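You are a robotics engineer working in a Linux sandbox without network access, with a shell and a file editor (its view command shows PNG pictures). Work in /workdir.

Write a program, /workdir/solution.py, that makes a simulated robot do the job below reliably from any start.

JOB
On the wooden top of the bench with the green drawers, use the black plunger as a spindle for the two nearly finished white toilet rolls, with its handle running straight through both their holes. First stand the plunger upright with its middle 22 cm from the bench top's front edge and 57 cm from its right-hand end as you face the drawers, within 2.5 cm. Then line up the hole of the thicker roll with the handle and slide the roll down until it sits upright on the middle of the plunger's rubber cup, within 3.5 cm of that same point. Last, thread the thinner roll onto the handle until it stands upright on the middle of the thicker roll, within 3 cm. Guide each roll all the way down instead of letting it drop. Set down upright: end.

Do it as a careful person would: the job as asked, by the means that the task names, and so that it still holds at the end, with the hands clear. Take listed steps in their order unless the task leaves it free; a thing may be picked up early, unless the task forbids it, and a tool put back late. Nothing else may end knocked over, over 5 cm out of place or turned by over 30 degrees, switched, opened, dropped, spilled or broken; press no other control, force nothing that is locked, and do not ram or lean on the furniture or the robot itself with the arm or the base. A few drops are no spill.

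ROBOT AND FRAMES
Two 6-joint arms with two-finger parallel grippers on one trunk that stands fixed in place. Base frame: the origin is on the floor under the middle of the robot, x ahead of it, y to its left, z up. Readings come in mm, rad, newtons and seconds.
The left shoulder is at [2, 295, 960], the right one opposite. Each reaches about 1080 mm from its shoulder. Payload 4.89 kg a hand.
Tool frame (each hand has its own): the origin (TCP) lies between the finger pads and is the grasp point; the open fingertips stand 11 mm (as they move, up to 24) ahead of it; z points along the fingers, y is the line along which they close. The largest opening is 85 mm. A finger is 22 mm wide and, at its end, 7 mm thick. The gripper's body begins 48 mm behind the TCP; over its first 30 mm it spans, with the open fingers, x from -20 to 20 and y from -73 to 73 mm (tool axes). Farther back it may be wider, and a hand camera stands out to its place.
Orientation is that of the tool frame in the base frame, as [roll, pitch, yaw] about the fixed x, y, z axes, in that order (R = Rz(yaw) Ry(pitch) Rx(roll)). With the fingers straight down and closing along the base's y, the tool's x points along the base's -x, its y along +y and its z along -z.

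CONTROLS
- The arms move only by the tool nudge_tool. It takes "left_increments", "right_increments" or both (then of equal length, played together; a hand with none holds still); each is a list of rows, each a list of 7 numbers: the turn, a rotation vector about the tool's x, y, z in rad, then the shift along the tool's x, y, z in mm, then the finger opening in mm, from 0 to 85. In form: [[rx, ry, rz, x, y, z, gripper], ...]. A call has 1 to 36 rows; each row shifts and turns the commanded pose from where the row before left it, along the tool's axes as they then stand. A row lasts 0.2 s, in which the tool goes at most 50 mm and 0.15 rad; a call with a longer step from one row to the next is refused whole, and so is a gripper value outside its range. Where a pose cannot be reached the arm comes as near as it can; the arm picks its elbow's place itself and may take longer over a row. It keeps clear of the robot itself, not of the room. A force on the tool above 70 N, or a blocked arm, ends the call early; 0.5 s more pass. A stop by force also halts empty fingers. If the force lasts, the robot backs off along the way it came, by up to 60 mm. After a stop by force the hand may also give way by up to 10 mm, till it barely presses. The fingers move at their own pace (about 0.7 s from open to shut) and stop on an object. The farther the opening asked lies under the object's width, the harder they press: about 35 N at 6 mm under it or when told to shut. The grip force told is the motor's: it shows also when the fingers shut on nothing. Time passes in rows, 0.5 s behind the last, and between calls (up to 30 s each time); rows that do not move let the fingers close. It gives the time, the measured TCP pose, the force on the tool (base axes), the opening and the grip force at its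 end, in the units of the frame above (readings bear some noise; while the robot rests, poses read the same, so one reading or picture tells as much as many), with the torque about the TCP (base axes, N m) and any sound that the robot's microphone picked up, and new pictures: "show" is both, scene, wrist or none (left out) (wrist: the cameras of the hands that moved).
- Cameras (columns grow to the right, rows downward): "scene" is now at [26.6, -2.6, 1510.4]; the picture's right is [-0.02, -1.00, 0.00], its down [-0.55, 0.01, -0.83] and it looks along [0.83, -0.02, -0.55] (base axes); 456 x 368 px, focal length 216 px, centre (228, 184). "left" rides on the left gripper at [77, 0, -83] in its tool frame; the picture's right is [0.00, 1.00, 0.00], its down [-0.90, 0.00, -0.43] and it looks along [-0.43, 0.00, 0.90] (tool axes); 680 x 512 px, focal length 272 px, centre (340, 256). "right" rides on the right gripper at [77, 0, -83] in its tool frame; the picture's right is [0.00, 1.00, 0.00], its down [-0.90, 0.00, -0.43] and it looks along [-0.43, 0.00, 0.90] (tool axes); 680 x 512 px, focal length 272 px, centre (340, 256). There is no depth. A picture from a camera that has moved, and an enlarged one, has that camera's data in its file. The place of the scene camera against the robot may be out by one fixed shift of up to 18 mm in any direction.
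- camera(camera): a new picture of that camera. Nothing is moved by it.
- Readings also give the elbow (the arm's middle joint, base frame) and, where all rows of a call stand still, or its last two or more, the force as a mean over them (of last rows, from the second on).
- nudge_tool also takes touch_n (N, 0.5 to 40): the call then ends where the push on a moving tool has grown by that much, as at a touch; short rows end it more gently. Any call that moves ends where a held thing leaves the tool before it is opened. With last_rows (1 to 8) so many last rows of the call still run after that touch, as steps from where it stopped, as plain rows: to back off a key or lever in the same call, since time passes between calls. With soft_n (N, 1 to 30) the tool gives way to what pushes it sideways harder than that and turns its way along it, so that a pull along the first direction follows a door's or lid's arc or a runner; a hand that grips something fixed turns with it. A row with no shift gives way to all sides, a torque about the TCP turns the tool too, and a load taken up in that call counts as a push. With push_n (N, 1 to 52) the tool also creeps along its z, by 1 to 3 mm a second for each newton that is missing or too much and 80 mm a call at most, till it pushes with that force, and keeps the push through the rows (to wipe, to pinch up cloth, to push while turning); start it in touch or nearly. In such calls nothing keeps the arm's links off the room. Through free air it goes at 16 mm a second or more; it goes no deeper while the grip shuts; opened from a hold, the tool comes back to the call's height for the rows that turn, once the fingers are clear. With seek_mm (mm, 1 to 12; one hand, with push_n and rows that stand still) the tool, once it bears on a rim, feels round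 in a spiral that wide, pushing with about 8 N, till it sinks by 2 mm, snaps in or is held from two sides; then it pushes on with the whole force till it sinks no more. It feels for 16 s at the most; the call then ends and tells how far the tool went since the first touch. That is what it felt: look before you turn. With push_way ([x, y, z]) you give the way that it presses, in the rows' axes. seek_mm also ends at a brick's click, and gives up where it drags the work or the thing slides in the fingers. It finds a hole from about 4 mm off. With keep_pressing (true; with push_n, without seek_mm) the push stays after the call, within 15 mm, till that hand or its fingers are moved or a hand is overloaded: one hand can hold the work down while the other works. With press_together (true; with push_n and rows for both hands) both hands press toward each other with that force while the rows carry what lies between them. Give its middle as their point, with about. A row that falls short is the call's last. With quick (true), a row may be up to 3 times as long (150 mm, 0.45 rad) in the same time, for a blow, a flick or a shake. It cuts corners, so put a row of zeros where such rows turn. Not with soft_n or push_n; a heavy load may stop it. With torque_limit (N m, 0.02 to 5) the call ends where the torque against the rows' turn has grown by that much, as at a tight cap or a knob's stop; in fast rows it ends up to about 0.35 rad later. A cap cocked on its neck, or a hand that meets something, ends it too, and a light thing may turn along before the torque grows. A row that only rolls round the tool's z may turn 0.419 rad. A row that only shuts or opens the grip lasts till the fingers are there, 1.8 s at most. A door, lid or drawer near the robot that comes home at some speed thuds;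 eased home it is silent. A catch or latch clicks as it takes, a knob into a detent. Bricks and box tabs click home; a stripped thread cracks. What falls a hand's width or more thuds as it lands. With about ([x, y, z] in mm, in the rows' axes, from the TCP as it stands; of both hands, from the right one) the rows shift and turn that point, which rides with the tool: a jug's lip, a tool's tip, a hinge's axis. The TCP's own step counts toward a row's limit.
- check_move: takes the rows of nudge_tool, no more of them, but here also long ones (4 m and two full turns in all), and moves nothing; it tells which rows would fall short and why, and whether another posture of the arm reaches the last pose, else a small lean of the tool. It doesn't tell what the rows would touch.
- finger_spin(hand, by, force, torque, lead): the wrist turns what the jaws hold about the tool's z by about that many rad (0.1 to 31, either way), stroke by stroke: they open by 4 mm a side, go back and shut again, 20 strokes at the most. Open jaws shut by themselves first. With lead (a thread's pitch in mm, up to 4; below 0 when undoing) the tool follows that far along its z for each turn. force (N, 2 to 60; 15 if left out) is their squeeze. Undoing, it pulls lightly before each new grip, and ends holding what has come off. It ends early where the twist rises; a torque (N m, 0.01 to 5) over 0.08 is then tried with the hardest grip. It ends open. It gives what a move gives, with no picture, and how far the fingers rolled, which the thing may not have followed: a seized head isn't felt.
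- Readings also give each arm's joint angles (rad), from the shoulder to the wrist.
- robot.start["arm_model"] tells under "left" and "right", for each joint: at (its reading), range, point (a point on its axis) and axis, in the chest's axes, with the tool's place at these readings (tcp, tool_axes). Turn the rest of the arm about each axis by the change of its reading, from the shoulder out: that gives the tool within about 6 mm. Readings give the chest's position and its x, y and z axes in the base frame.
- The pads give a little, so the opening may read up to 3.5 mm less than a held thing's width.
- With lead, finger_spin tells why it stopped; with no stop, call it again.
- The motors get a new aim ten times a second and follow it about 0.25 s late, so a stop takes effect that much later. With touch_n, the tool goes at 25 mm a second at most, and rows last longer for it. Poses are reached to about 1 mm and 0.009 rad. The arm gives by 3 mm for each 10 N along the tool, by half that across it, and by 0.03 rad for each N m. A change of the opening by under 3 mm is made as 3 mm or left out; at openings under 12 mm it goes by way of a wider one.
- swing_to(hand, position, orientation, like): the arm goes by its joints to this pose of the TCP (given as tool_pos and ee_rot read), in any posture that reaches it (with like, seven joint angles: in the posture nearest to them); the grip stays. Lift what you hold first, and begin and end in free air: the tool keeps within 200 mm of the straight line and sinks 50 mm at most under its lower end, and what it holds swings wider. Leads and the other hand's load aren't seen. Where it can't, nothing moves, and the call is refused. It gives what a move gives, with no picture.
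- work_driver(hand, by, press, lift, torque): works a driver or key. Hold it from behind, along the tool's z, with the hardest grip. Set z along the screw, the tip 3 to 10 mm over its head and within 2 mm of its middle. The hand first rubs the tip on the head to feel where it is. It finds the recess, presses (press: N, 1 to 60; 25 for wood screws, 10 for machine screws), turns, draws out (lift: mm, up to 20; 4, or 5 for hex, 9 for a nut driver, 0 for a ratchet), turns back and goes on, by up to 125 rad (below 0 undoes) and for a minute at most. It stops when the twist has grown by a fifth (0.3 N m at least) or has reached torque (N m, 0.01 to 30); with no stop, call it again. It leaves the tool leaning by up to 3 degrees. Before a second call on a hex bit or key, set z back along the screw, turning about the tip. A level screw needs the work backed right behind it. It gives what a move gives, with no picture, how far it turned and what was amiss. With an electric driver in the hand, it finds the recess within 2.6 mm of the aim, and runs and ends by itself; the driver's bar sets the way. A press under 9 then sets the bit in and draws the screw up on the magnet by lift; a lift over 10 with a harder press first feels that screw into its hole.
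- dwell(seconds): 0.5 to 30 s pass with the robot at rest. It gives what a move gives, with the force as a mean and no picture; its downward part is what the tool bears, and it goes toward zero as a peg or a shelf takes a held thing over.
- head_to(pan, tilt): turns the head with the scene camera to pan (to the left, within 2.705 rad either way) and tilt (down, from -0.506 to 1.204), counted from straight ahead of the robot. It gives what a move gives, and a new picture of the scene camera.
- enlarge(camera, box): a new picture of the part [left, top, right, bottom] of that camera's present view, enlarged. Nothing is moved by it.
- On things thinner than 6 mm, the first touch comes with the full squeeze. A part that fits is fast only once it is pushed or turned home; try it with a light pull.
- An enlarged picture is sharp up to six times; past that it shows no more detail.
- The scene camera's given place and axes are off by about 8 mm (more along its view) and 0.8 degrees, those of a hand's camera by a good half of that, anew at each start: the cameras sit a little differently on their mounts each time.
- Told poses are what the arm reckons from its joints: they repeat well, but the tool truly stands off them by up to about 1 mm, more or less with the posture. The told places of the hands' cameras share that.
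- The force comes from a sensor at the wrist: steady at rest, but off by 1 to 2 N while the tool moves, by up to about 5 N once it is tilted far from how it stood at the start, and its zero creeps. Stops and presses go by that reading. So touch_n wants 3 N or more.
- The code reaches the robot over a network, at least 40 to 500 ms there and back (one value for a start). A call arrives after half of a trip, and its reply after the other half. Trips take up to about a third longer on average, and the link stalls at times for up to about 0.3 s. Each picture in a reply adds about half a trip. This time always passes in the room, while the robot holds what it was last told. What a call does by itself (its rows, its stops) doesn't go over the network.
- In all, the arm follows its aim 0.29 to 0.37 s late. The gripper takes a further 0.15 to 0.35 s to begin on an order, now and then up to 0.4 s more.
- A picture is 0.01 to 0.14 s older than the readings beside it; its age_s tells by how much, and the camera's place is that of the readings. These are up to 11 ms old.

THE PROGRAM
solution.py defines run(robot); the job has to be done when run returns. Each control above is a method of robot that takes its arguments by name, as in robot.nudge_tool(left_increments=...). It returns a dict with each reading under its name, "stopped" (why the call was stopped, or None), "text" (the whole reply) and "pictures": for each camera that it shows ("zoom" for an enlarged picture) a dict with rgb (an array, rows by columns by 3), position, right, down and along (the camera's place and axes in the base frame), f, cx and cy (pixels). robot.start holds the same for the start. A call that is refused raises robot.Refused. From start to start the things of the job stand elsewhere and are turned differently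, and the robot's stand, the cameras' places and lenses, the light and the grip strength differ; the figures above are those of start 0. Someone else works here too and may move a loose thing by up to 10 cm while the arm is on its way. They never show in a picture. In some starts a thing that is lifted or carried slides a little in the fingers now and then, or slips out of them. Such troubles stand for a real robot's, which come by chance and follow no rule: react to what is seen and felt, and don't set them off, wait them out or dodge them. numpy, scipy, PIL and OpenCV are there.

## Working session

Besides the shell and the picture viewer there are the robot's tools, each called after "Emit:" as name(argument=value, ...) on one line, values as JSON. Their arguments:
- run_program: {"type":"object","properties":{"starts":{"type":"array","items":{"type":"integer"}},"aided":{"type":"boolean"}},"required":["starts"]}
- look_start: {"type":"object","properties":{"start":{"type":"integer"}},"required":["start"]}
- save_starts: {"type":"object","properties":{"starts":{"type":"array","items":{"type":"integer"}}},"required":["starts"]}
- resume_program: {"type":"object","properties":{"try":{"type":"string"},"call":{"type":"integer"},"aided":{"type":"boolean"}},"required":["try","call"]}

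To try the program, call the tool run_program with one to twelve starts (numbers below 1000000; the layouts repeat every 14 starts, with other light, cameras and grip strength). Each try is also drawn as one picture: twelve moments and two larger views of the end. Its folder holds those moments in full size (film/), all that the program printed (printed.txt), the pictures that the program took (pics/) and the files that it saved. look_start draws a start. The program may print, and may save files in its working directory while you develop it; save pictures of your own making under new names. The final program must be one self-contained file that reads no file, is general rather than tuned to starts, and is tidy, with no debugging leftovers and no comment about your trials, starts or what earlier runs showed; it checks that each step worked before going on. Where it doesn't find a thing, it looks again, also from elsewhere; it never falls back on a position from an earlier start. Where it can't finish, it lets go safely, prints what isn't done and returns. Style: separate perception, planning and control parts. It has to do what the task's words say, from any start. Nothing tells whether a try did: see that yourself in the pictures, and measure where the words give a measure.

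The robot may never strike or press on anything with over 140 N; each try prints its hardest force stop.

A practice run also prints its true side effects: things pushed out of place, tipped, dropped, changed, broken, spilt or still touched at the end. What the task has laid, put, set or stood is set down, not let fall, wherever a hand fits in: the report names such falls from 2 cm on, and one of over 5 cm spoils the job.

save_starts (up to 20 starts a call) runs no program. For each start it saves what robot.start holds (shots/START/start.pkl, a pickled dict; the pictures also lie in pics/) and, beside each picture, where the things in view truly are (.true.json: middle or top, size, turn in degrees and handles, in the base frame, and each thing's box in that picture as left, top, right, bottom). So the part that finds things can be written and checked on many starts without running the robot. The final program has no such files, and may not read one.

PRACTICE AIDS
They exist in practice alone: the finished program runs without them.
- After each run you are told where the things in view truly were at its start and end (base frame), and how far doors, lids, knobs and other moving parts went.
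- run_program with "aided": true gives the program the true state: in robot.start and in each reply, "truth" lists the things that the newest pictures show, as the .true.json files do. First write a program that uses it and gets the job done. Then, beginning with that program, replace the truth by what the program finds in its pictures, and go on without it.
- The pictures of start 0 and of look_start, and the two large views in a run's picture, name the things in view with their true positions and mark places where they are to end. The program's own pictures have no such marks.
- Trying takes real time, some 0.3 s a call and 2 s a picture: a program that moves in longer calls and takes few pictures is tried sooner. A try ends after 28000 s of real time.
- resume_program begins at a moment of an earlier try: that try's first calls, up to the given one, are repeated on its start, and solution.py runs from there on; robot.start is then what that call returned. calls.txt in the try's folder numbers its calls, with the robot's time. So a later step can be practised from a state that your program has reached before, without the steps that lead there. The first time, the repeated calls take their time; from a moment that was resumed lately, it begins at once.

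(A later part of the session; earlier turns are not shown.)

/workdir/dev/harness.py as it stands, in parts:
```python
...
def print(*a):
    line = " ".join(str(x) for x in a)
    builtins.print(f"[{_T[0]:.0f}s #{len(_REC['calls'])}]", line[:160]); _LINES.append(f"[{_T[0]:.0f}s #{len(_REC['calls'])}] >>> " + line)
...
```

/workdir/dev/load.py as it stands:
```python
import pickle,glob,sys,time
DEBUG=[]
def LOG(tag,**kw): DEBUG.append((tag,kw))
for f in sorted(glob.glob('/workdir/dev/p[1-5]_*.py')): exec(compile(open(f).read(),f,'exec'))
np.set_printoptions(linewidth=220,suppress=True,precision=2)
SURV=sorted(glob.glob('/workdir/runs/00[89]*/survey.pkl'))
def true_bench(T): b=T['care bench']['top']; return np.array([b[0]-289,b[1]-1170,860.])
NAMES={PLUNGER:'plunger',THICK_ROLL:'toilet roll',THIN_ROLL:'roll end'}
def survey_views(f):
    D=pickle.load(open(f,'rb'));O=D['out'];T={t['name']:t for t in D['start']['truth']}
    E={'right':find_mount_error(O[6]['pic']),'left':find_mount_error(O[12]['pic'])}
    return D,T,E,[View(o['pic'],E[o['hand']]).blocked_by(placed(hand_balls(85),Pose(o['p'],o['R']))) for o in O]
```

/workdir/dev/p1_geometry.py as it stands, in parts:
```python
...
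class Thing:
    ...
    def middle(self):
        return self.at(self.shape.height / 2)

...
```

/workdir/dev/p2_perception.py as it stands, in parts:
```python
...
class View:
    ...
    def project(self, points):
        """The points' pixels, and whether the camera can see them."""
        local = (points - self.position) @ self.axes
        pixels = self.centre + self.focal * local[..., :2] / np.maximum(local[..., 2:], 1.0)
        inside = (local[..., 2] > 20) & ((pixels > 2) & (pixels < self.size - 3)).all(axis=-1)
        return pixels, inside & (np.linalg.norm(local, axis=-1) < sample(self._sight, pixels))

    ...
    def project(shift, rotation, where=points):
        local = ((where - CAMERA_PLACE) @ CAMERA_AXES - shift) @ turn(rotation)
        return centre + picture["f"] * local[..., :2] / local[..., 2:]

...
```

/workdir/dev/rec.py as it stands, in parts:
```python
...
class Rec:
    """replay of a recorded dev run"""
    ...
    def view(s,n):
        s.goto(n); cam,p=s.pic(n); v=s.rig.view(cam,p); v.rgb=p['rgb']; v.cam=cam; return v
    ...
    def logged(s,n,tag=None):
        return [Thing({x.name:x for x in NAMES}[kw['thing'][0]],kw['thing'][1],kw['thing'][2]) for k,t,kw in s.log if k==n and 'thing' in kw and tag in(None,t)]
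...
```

Emit:
run_program(starts=[0,2,3,9,10,11], aided=true)

```text
start 0: the program ran to its end; ended at 365 s after 191 calls; force stops 0; side effects: thin roll was dropped, not set down; picture: runs/015_start0/film.png
truly, at the start (base frame, mm): plunger middle [721.0, 256.0, 1075.0], turned 92.0 degrees; care bench top [869.0, 600.0, 860.0], turned -90.0 degrees; toilet roll middle [706.0, -263.0, 909.0], turned 135.0 degrees; roll end middle [664.0, -40.0, 910.0], turned 138.0 degrees
truly, at the end (base frame, mm): plunger middle [798.0, 0.0, 1075.0], turned 76.0 degrees; care bench top [869.0, 600.0, 860.0], turned -90.0 degrees; toilet roll middle [798.0, 5.0, 1025.0], turned 150.0 degrees; roll end middle [798.0, 0.0, 1124.0], turned 139.0 degrees
truly, parts that move: sanitiser box start button slides from 0 (shut) to 3 (open) mm: -0 at the start, -0 to -0 on the way, -0 at the end; face steamer switch slides from 0 (shut) to 16 (open) mm: 0 at the start, 0 to 0 on the way, 0 at the end; curling wand switch slides from 0 (shut) to 26 (open) mm: 0 at the start, 0 to 0 on the way, 0 at the end; sanitiser box lid turns from 0 (shut) to 105 (open) degrees: -0 at the start, -0 to -0 on the way, -0 at the end; water alarm cover turns from 0 (shut) to 110 (open) degrees: -0 at the start, -0 to -0 on the way, -0 at the end; water alarm test button slides from 0 (shut) to 3 (open) mm: -0 at the start, -0 to -0 on the way, -0 at the end; battery tester test button slides from 0 (shut) to 3 (open) mm: -0 at the start, -0 to -0 on the way, -0 at the end; battery tester cover turns from 0 (shut) to 110 (open) degrees: -0 at the start, -0 to -0 on the way, -0 at the end
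[37s #18] Standing the plunger on its spot.
[110s #53] Threading the thicker roll.
[155s #76] FORCED DROP thicker roll handle
[158s #78] Setback: forced.
[194s #96] Threading the thicker roll.
[279s #145] Threading the thinner roll.
[365s #191] Done: the plunger stands 1 mm from its spot, with both rolls on it.

start 2: the program ran to its end; ended at 517 s after 236 calls; force stops 0; side effects: roll end was dropped, not set down; picture: runs/015_start2/film.png
truly, at the start (base frame, mm): plunger middle [730.0, 190.0, 1075.0], turned 180.0 degrees; care bench top [869.0, 600.0, 860.0], turned -90.0 degrees; toilet roll middle [649.0, -306.0, 909.0], turned -63.0 degrees; roll end middle [683.0, -39.0, 910.0], turned -68.0 degrees; battery middle [760.0, 390.0, 885.0], turned 180.0 degrees
truly, at the end (base frame, mm): plunger middle [801.0, -3.0, 1075.0], turned -180.0 degrees; care bench top [869.0, 600.0, 860.0], turned -90.0 degrees; toilet roll middle [804.0, 2.0, 1025.0], turned 65.0 degrees; roll end middle [802.0, -3.0, 1124.0], turned -60.0 degrees
truly, parts that move: sanitiser box start button slides from 0 (shut) to 3 (open) mm: -0 at the start, -0 to -0 on the way, -0 at the end; face steamer switch slides from 0 (shut) to 16 (open) mm: 0 at the start, 0 to 0 on the way, 0 at the end; sanitiser box lid turns from 0 (shut) to 105 (open) degrees: -0 at the start, -0 to -0 on the way, -0 at the end; water alarm cover turns from 0 (shut) to 110 (open) degrees: -0 at the start, -0 to -0 on the way, -0 at the end; water alarm test button slides from 0 (shut) to 3 (open) mm: -0 at the start, -0 to -0 on the way, -0 at the end; battery tester test button slides from 0 (shut) to 3 (open) mm: -0 at the start, -0 to -0 on the way, -0 at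 the end; curling wand switch slides from 0 (shut) to 26 (open) mm: 0 at the start, 0 to 0 on the way, 0 at the end; battery tester cover turns from 0 (shut) to 110 (open) degrees: -0 at the start, -0 to -0 on the way, -0 at the end
[39s #18] Standing the plunger on its spot.
[121s #57] Threading the thicker roll.
[156s #74] Setback: the thicker roll has slipped out of the fingers.
[222s #100] Threading the thicker roll.
[344s #151] Threading the thinner roll.
[389s #173] FORCED DROP thinner roll handle
[393s #175] Setback: forced.
[431s #193] Threading the thinner roll.
[517s #236] Done: the plunger stands 3 mm from its spot, with both rolls on it.

start 3: the program ran to its end; ended at 353 s after 179 calls; force stops 0; side effects: none; picture: runs/015_start3/film.png
truly, at the start (base frame, mm): plunger middle [718.0, 286.0, 1075.0], turned -2.0 degrees; care bench top [869.0, 600.0, 860.0], turned -90.0 degrees; toilet roll middle [691.0, -190.0, 909.0], turned -107.0 degrees; roll end middle [668.0, -68.0, 910.0], turned -131.0 degrees
truly, at the end (base frame, mm): plunger middle [800.0, -2.0, 1075.0], turned -17.0 degrees; care bench top [869.0, 600.0, 860.0], turned -90.0 degrees; toilet roll middle [797.0, -1.0, 1025.0], turned -169.0 degrees; roll end middle [800.0, -3.0, 1124.0], turned -131.0 degrees
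truly, parts that move: sanitiser box start button slides from 0 (shut) to 3 (open) mm: -0 at the start, -0 to -0 on the way, -0 at the end; face steamer switch slides from 0 (shut) to 16 (open) mm: 0 at the start, 0 to 0 on the way, 0 at the end; sanitiser box lid turns from 0 (shut) to 105 (open) degrees: -0 at the start, -0 to -0 on the way, -0 at the end; water alarm cover turns from 0 (shut) to 110 (open) degrees: -0 at the start, -0 to -0 on the way, -0 at the end; water alarm test button slides from 0 (shut) to 3 (open) mm: -0 at the start, -0 to -0 on the way, -0 at the end; curling wand switch slides from 0 (shut) to 26 (open) mm: 0 at the start, 0 to 0 on the way, 0 at the end; battery tester test button slides from 0 (shut) to 3 (open) mm: -0 at the start, -0 to -0 on the way, -0 at the end; battery tester cover turns from 0 (shut) to 110 (open) degrees: -0 at the start, -0 to -0 on the way, -0 at the end
[36s #18] Standing the plunger on its spot.
[109s #53] Threading the thicker roll.
[141s #69] FORCED DROP thicker roll 0.6
[144s #71] Setback: forced.
[181s #89] Threading the thicker roll.
[270s #136] Threading the thinner roll.
[352s #179] Done: the plunger stands 0 mm from its spot, with both rolls on it.

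start 9: the program ran to its end; ended at 475 s after 212 calls; force stops 0; side effects: roll end tipped; picture: runs/015_start9/film.png
truly, at the start (base frame, mm): plunger middle [730.0, 240.0, 1075.0], turned 180.0 degrees; care bench top [869.0, 650.0, 860.0], turned -90.0 degrees; toilet roll middle [651.0, -247.0, 909.0], turned 91.0 degrees; roll end middle [668.0, -1.0, 910.0], turned -43.0 degrees
truly, at the end (base frame, mm): plunger middle [798.0, 47.0, 1075.0], turned 165.0 degrees; care bench top [869.0, 650.0, 860.0], turned -90.0 degrees; toilet roll middle [798.0, 47.0, 1025.0], turned 120.0 degrees; roll end middle [799.0, 47.0, 1124.0], turned -120.0 degrees
truly, parts that move: sanitiser box start button slides from 0 (shut) to 3 (open) mm: -0 at the start, -0 to -0 on the way, -0 at the end; face steamer switch slides from 0 (shut) to 16 (open) mm: 0 at the start, 0 to 0 on the way, 0 at the end; curling wand switch slides from 0 (shut) to 26 (open) mm: 0 at the start, 0 to 0 on the way, 0 at the end; sanitiser box lid turns from 0 (shut) to 105 (open) degrees: -0 at the start, -0 to -0 on the way, -0 at the end; water alarm cover turns from 0 (shut) to 110 (open) degrees: -0 at the start, -0 to -0 on the way, -0 at the end; water alarm test button slides from 0 (shut) to 3 (open) mm: -0 at the start, -0 to -0 on the way, -0 at the end; battery tester test button slides from 0 (shut) to 3 (open) mm: -0 at the start, -0 to -0 on the way, -0 at the end; battery tester cover turns from 0 (shut) to 110 (open) degrees: -0 at the start, -0 to -0 on the way, -0 at the end
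[39s #18] Standing the plunger on its spot.
[115s #52] Threading the thicker roll.
[133s #59] Setback: the thicker roll is no longer where it was.
[172s #75] Threading the thicker roll.
[270s #127] Threading the thinner roll.
[302s #142] FORCED DROP thinner roll 0.6
[305s #144] Setback: forced.
[366s #168] Threading the thinner roll.
[475s #212] Done: the plunger stands 2 mm from its spot, with both rolls on it.

start 10: the program ran to its end; ended at 384 s after 191 calls; force stops 0; side effects: roll end tipped; picture: runs/015_start10/film.png
truly, at the start (base frame, mm): plunger middle [730.0, 290.0, 1075.0], turned 180.0 degrees; care bench top [869.0, 700.0, 860.0], turned -90.0 degrees; toilet roll middle [634.0, -250.0, 909.0], turned -90.0 degrees; roll end middle [680.0, 50.0, 910.0], turned 180.0 degrees
truly, at the end (base frame, mm): plunger middle [798.0, 102.0, 1075.0], turned 165.0 degrees; care bench top [869.0, 700.0, 860.0], turned -90.0 degrees; toilet roll middle [800.0, 104.0, 1025.0], turned -60.0 degrees; roll end middle [797.0, 103.0, 1124.0], turned 15.0 degrees
truly, parts that move: sanitiser box start button slides from 0 (shut) to 3 (open) mm: -0 at the start, -0 to -0 on the way, -0 at the end; face steamer switch slides from 0 (shut) to 16 (open) mm: 0 at the start, 0 to 0 on the way, 0 at the end; sanitiser box lid turns from 0 (shut) to 105 (open) degrees: -0 at the start, -0 to -0 on the way, -0 at the end; water alarm cover turns from 0 (shut) to 110 (open) degrees: -0 at the start, -0 to -0 on the way, -0 at the end; water alarm test button slides from 0 (shut) to 3 (open) mm: -0 at the start, -0 to -0 on the way, -0 at the end; curling wand switch slides from 0 (shut) to 26 (open) mm: 0 at the start, 0 to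 0 on the way, 0 at the end; battery tester test button slides from 0 (shut) to 3 (open) mm: -0 at the start, -0 to -0 on the way, -0 at the end; gifts drawer slides from 0 (shut) to 350 (open) mm: 0 at the start, 0 to 0 on the way, 0 at the end
[33s #17] Standing the plunger on its spot.
[104s #52] Threading the thicker roll.
[194s #105] Threading the thinner roll.
[226s #121] FORCED DROP thinner roll 0.95
[229s #123] Setback: forced.
[283s #148] Threading the thinner roll.
[384s #191] Done: the plunger stands 2 mm from its spot, with both rolls on it.

start 11: the program ran to its end; ended at 620 s after 222 calls; force stops 0; side effects: thin roll tipped; thin roll was dropped, not set down; picture: runs/015_start11/film.png
truly, at the start (base frame, mm): plunger middle [782.0, 171.0, 1075.0], turned -68.0 degrees; care bench top [919.0, 600.0, 860.0], turned -90.0 degrees; toilet roll middle [721.0, -214.0, 909.0], turned -110.0 degrees; roll end middle [730.0, -50.0, 910.0], turned 180.0 degrees
truly, at the end (base frame, mm): plunger middle [849.0, -1.0, 1075.0], turned -68.0 degrees; care bench top [919.0, 600.0, 860.0], turned -90.0 degrees; toilet roll middle [842.0, -96.0, 890.0], turned -85.0 degrees; roll end middle [730.0, -50.0, 910.0], turned 180.0 degrees
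truly, parts that move: sanitiser box start button slides from 0 (shut) to 3 (open) mm: -0 at the start, -0 to -0 on the way, -0 at the end; face steamer switch slides from 0 (shut) to 16 (open) mm: 0 at the start, 0 to 0 on the way, 0 at the end; sanitiser box lid turns from 0 (shut) to 105 (open) degrees: -0 at the start, -0 to -0 on the way, -0 at the end; water alarm cover turns from 0 (shut) to 110 (open) degrees: -0 at the start, -0 to -0 on the way, -0 at the end; water alarm test button slides from 0 (shut) to 3 (open) mm: -0 at the start, -0 to -0 on the way, -0 at the end; battery tester test button slides from 0 (shut) to 3 (open) mm: -0 at the start, -0 to -0 on the way, -0 at the end; curling wand switch slides from 0 (shut) to 26 (open) mm: 0 at the start, 0 to 0 on the way, 0 at the end; gifts drawer slides from 0 (shut) to 350 (open) mm: 0 at the start, 0 to 0 on the way, 0 at the end
[39s #18] Standing the plunger on its spot.
[116s #53] Threading the thicker roll.
[151s #69] FORCED DROP thicker roll 0.95
[154s #71] Setback: forced.
[220s #97] Moving the thicker roll to a free spot.
[220s #97] Setback: no hand fits round the thicker roll.
[301s #122] Moving the thicker roll to a free spot.
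[301s #122] Setback: no hand fits round the thicker roll.
[380s #147] Moving the thicker roll to a free spot.
[380s #147] Setback: no hand fits round the thicker roll.
[460s #172] Moving the thicker roll to a free spot.
[460s #172] Setback: no hand fits round the thicker roll.
[540s #197] Moving the thicker roll to a free spot.
[540s #197] Setback: no hand fits round the thicker roll.
[620s #222] Not in place: thicker roll, thinner roll
```

```bash
cd /workdir/dev
cd ../runs; for d in 011_start1 014_start12 015_start2; do echo $d; grep -v "search\|seat" $d/log.txt | grep -B5 -m1 "slipped" | cut -c1-175; grep -v "search\|seat" $d/log.txt | grep -A60 -m1 slipped | grep -m2 "plan\|confirm" | cut -c1-200; done
cd ../dev; python3 - <<'E'
from rec import *
ims=[]
for run in ('014_start9','014_start10','014_start11','014_start12'):
    r=Rec(run)
    for name in ('thinner roll','thicker roll'):
        ns=[n for n,t,kw in r.log if t=='confirm' and kw['thing'][0]==name]
        for n in (ns[-5],ns[-1]):
            v=r.view(n); th=r.logged(n)[0]; c=v.project(th.middle[None])[0][0].astype(int); h=110 if n==ns[-5] else 190
            im=v.rgb[max(c[1]-h,0):c[1]+h,c[0]-h*2//3:c[0]+h*2//3]; ims.append(cv2.resize(im,(240,360),interpolation=cv2.INTER_CUBIC))
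from PIL import Image
Image.fromarray(np.vstack([np.hstack(ims[i:i+8]) for i in (0,8)])).save('/workdir/pics/m.png')
E
```

```text
011_start1
[241s #124] confirm thinner roll [661.2 -44.7 910. ] lean 0.0 ERR [-0.8  0.3  0. ] tilt 0 {'match': 0.62, 'colour': 0.41}
[244s #125]     right rows 1 -> [660. -45. 933.] gap 36.8 11.5N f [1.6, -0.7, 2.2]  
[246s #126]     right rows 5 -> [660. -45. 987.] gap 36.8 12.2N f [2.2, -0.2, -1.1]  
[246s #127] confirm plunger [ 801.5    1.7 1075. ] lean 0.0 ERR [-1.5  0.7  0. ] tilt 0 {'match': 0.54, 'colour': 0.17}
[249s #128]     right rows 25 -> [ 661.  -44. 1115.] gap 32.1 0.0N f [2.1, -0.2, -1.2]  stopped in row 10 (right hand): the held thing left the tool; the comm
[249s #128] >>> Setback: the thinner roll has slipped out of the fingers.
014_start12
[138s #63]     right rows 2 -> [ 665. -282.  932.] gap 85.0 0.1N f [1.5, 0.4, 3.0]  
[140s #64]     right rows 1 -> [ 665. -282.  933.] gap 51.5 13.4N f [0.6, 0.0, 5.0]  
[142s #65]     right rows 5 -> [ 665. -282.  987.] gap 51.1 13.2N f [1.2, -0.1, 1.9]  
[142s #66] confirm plunger [ 796.5  -54.  1075. ] lean 0.0 ERR [ 1.5 -2.   0. ] tilt 0 {'match': 0.58, 'colour': 0.44}
[144s #67]     right rows 8 -> [ 708. -206.  987.] gap 46.4 0.1N f [1.6, -1.1, 0.9]  stopped in row 5 (right hand): the held thing left the tool; the comma
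[144s #67] >>> Setback: the thicker roll has slipped out of the fingers.
[185s #84] plan  {'plan': ('right', array([ 671., -268.,  932.]), array([ 0.77,  0.  , -0.64]), 85.0, array([794., -52., 976.]), 15)}
[198s #87] confirm thicker roll [ 669.9 -268.3  909. ] lean 0.0 ERR [-2.1 -1.3  0. ] tilt 0 {'match': 0.73, 'colour': 0.56}
015_start2
[146s #70]     right rows 1 -> [ 651. -306.  934.] gap 50.0 19.2N f [-1.1, -0.7, 1.3]  
[149s #71]     right rows 5 -> [ 652. -306.  987.] gap 50.4 17.4N f [-0.5, -0.3, -1.6]  
[149s #72] confirm plunger [ 802.8   -6.1 1075. ] lean 0.0 ERR [ 1.8 -2.1  0. ] tilt 0 {'match': 0.56, 'colour': 0.46}
[153s #73]     right rows 13 -> [ 736. -138.  987.] gap 50.4 17.9N f [-0.9, -0.8, -1.4]  
[156s #74]     right rows 25 -> [ 736. -137. 1166.] gap 44.1 0.1N f [-0.6, -0.7, -0.9]  stopped in row 12 (right hand): the held thing left the tool; the comm
[156s #74] >>> Setback: the thicker roll has slipped out of the fingers.
[222s #100] plan  {'plan': ('left', array([ 631., -142.,  892.]), array([ 0.17,  0.01, -0.98]), 85.0, array([802.,  -3., 976.]), -30)}
[250s #103] confirm thicker roll [ 653.9 -141.1  890. ] lean 90.0 ERR [ 0.9 -0.1  1. ] tilt 90 {'match': 0.71, 'colour': 0.71}
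```

View /workdir/pics/m.png

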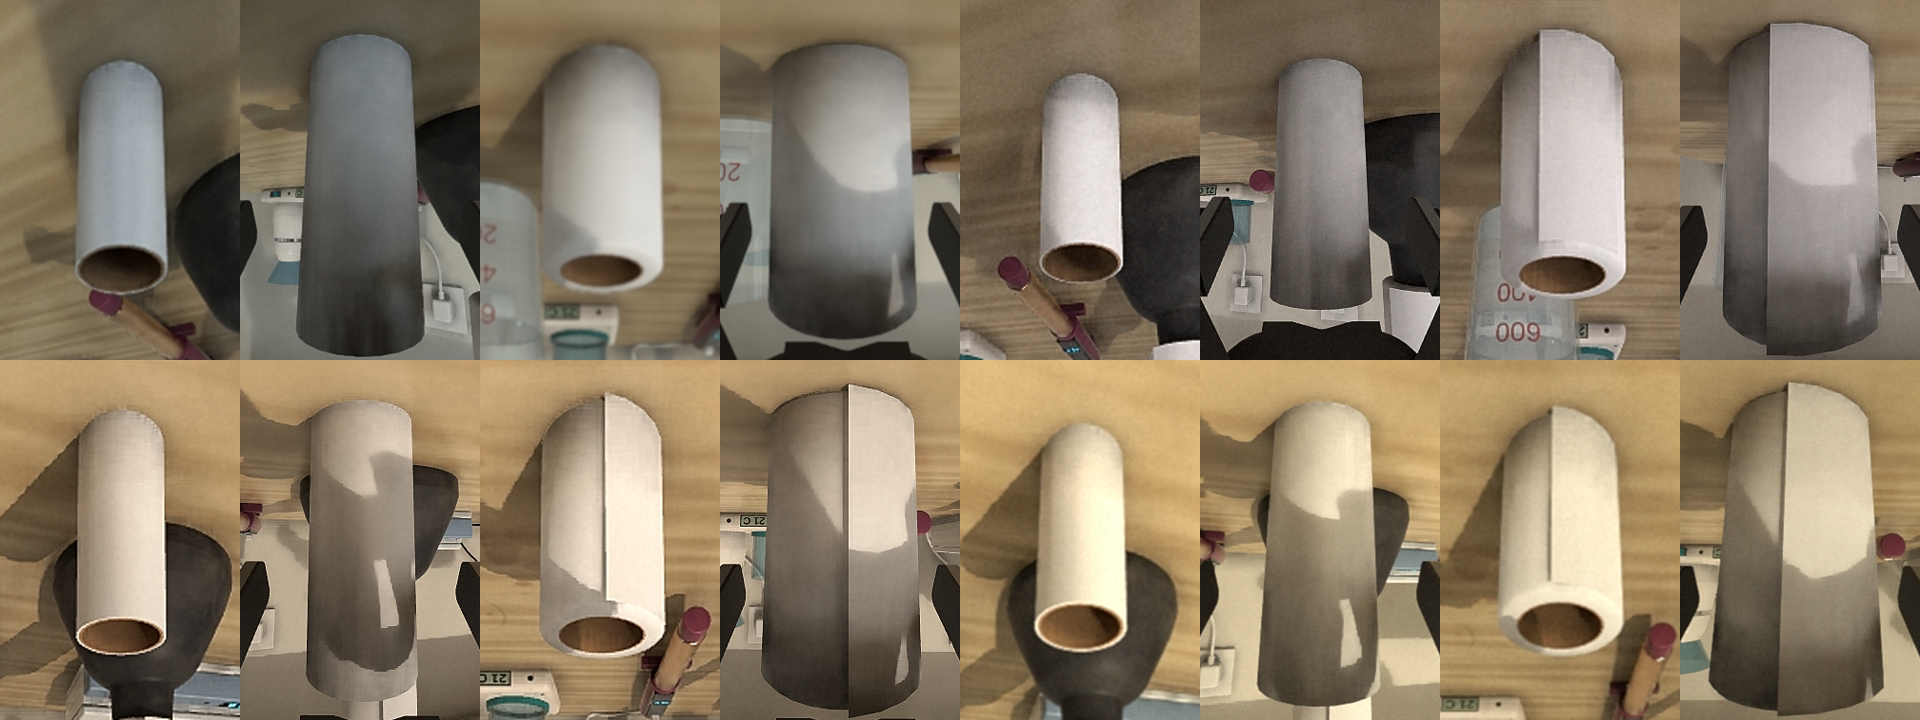

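```bash
cd /workdir/dev; python3 - <<'E'
from rec import *
for run,nm in (('011_start1','roll end'),('015_start2','toilet roll'),('015_start9','roll end'),('015_start10','roll end'),('015_start11','toilet roll'),('015_start3','toilet roll')):
    r=Rec(run); last=None; print(run)
    L=open(r.d+'/log.txt').read().split('\n')
    i=next(i for i,l in enumerate(L) if 'slipped' in l or 'FORCED' in l); print('  ',L[i-1][:70]); n0=int(L[i].split('#')[1].split(']')[0])
    print('  ',[l[:150] for l in L[i:] if 'plan ' in l][:1])
    k=0
    for n,(name,kw,rr) in enumerate(r.calls,1):
        for t in rr.get('truth') or []:
            if t['name']==nm and n>n0:
                s=str({k:v for k,v in t.items() if k in('centre','yaw','tilt','size')})
                if s!=last and k<3: print('    ',n,s); k+=1
                last=s
    print('     end',last)
E
```

```text
011_start1
   [249s #128]     right rows 25 -> [ 661.  -44. 1115.] gap 32.1 0.0N f [
   []
     129 {'centre': [725.0, -261.0, 881.0], 'size': [43.0, 43.0, 100.0], 'yaw': -91.0, 'tilt': 90}
     130 {'centre': [725.0, -271.0, 881.0], 'size': [43.0, 43.0, 100.0], 'yaw': -91.0, 'tilt': 90}
     131 {'centre': [725.0, -270.0, 881.0], 'size': [43.0, 43.0, 100.0], 'yaw': -91.0, 'tilt': 90}
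     end {'centre': [725.0, -270.0, 881.0], 'size': [43.0, 43.0, 100.0], 'yaw': -91.0, 'tilt': 90}
015_start2
   [156s #74]     right rows 25 -> [ 736. -137. 1166.] gap 44.1 0.1N f [-
   ["[222s #100] plan  {'plan': ('left', array([ 631., -142.,  892.]), array([ 0.17,  0.01, -0.98]), 85.0, array([802.,  -3., 976.]), -30)}"]
     75 {'centre': [653.0, -141.0, 889.0], 'size': [60.0, 60.0, 98.0], 'yaw': -86.0, 'tilt': 90}
     113 {'centre': [654.0, -142.0, 889.0], 'size': [60.0, 60.0, 98.0], 'yaw': -87.0, 'tilt': 90}
     114 {'centre': [653.0, -142.0, 943.0], 'size': [60.0, 60.0, 98.0], 'yaw': -87.0, 'tilt': 89}
     end {'centre': [804.0, 2.0, 1025.0], 'size': [60.0, 60.0, 98.0], 'yaw': 65.0, 'tilt': 0}
015_start9
   [302s #142]     left rows 16 -> [ 668.   -2. 1222.] gap 36.1 14.5N f [
   ["[366s #168] plan  {'plan': ('right', array([ 679., -203.,  892.]), array([ 0.17, -0.03, -0.98]), 85.0, array([ 798.,   47., 1074.]), 30)}"]
     143 {'centre': [718.0, -123.0, 881.0], 'size': [43.0, 43.0, 100.0], 'yaw': -101.0, 'tilt': 90}
     144 {'centre': [700.0, -209.0, 881.0], 'size': [43.0, 43.0, 100.0], 'yaw': 79.0, 'tilt': 90}
     145 {'centre': [701.0, -207.0, 881.0], 'size': [43.0, 43.0, 100.0], 'yaw': 79.0, 'tilt': 90}
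     end {'centre': [799.0, 47.0, 1124.0], 'size': [43.0, 43.0, 100.0], 'yaw': -120.0, 'tilt': 180}
015_start10
   [226s #121]     left rows 24 -> [ 682.   50. 1360.] gap 35.1 12.5N f [
   ["[283s #148] plan  {'plan': ('left', array([715.,  -5., 892.]), array([ 0.17,  0.  , -0.98]), 85.0, array([ 797.,  102., 1074.]), -15)}"]
     122 {'centre': [750.0, -10.0, 881.0], 'size': [43.0, 43.0, 100.0], 'yaw': -89.0, 'tilt': 90}
     123 {'centre': [750.0, -5.0, 881.0], 'size': [43.0, 43.0, 100.0], 'yaw': -89.0, 'tilt': 90}
     160 {'centre': [750.0, -6.0, 881.0], 'size': [43.0, 43.0, 100.0], 'yaw': -90.0, 'tilt': 90}
     end {'centre': [797.0, 103.0, 1124.0], 'size': [43.0, 43.0, 100.0], 'yaw': 15.0, 'tilt': 180}
015_start11
   [151s #69]     right rows 24 -> [ 772. -128. 1360.] gap 49.6 13.9N f [
   ["[220s #97] plan  {'plan': None}"]
     70 {'centre': [842.0, -96.0, 890.0], 'size': [60.0, 60.0, 98.0], 'yaw': -85.0, 'tilt': 90}
     end {'centre': [842.0, -96.0, 890.0], 'size': [60.0, 60.0, 98.0], 'yaw': -85.0, 'tilt': 90}
015_start3
   [141s #69]     right rows 16 -> [ 725. -130. 1223.] gap 50.0 19.2N f [
   ["[181s #89] plan  {'plan': ('right', array([ 724., -131.,  932.]), array([ 0.2 ,  0.74, -0.64]), 85.0, array([800.,  -1., 976.]), 15)}"]
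     70 {'centre': [724.0, -132.0, 909.0], 'size': [60.0, 60.0, 98.0], 'yaw': -109.0, 'tilt': 0}
     102 {'centre': [724.0, -130.0, 909.0], 'size': [60.0, 60.0, 98.0], 'yaw': -109.0, 'tilt': 0}
     103 {'centre': [724.0, -130.0, 963.0], 'size': [60.0, 60.0, 98.0], 'yaw': -109.0, 'tilt': 0}
     end {'centre': [797.0, -1.0, 1025.0], 'size': [60.0, 60.0, 98.0], 'yaw': -169.0, 'tilt': 0}
```

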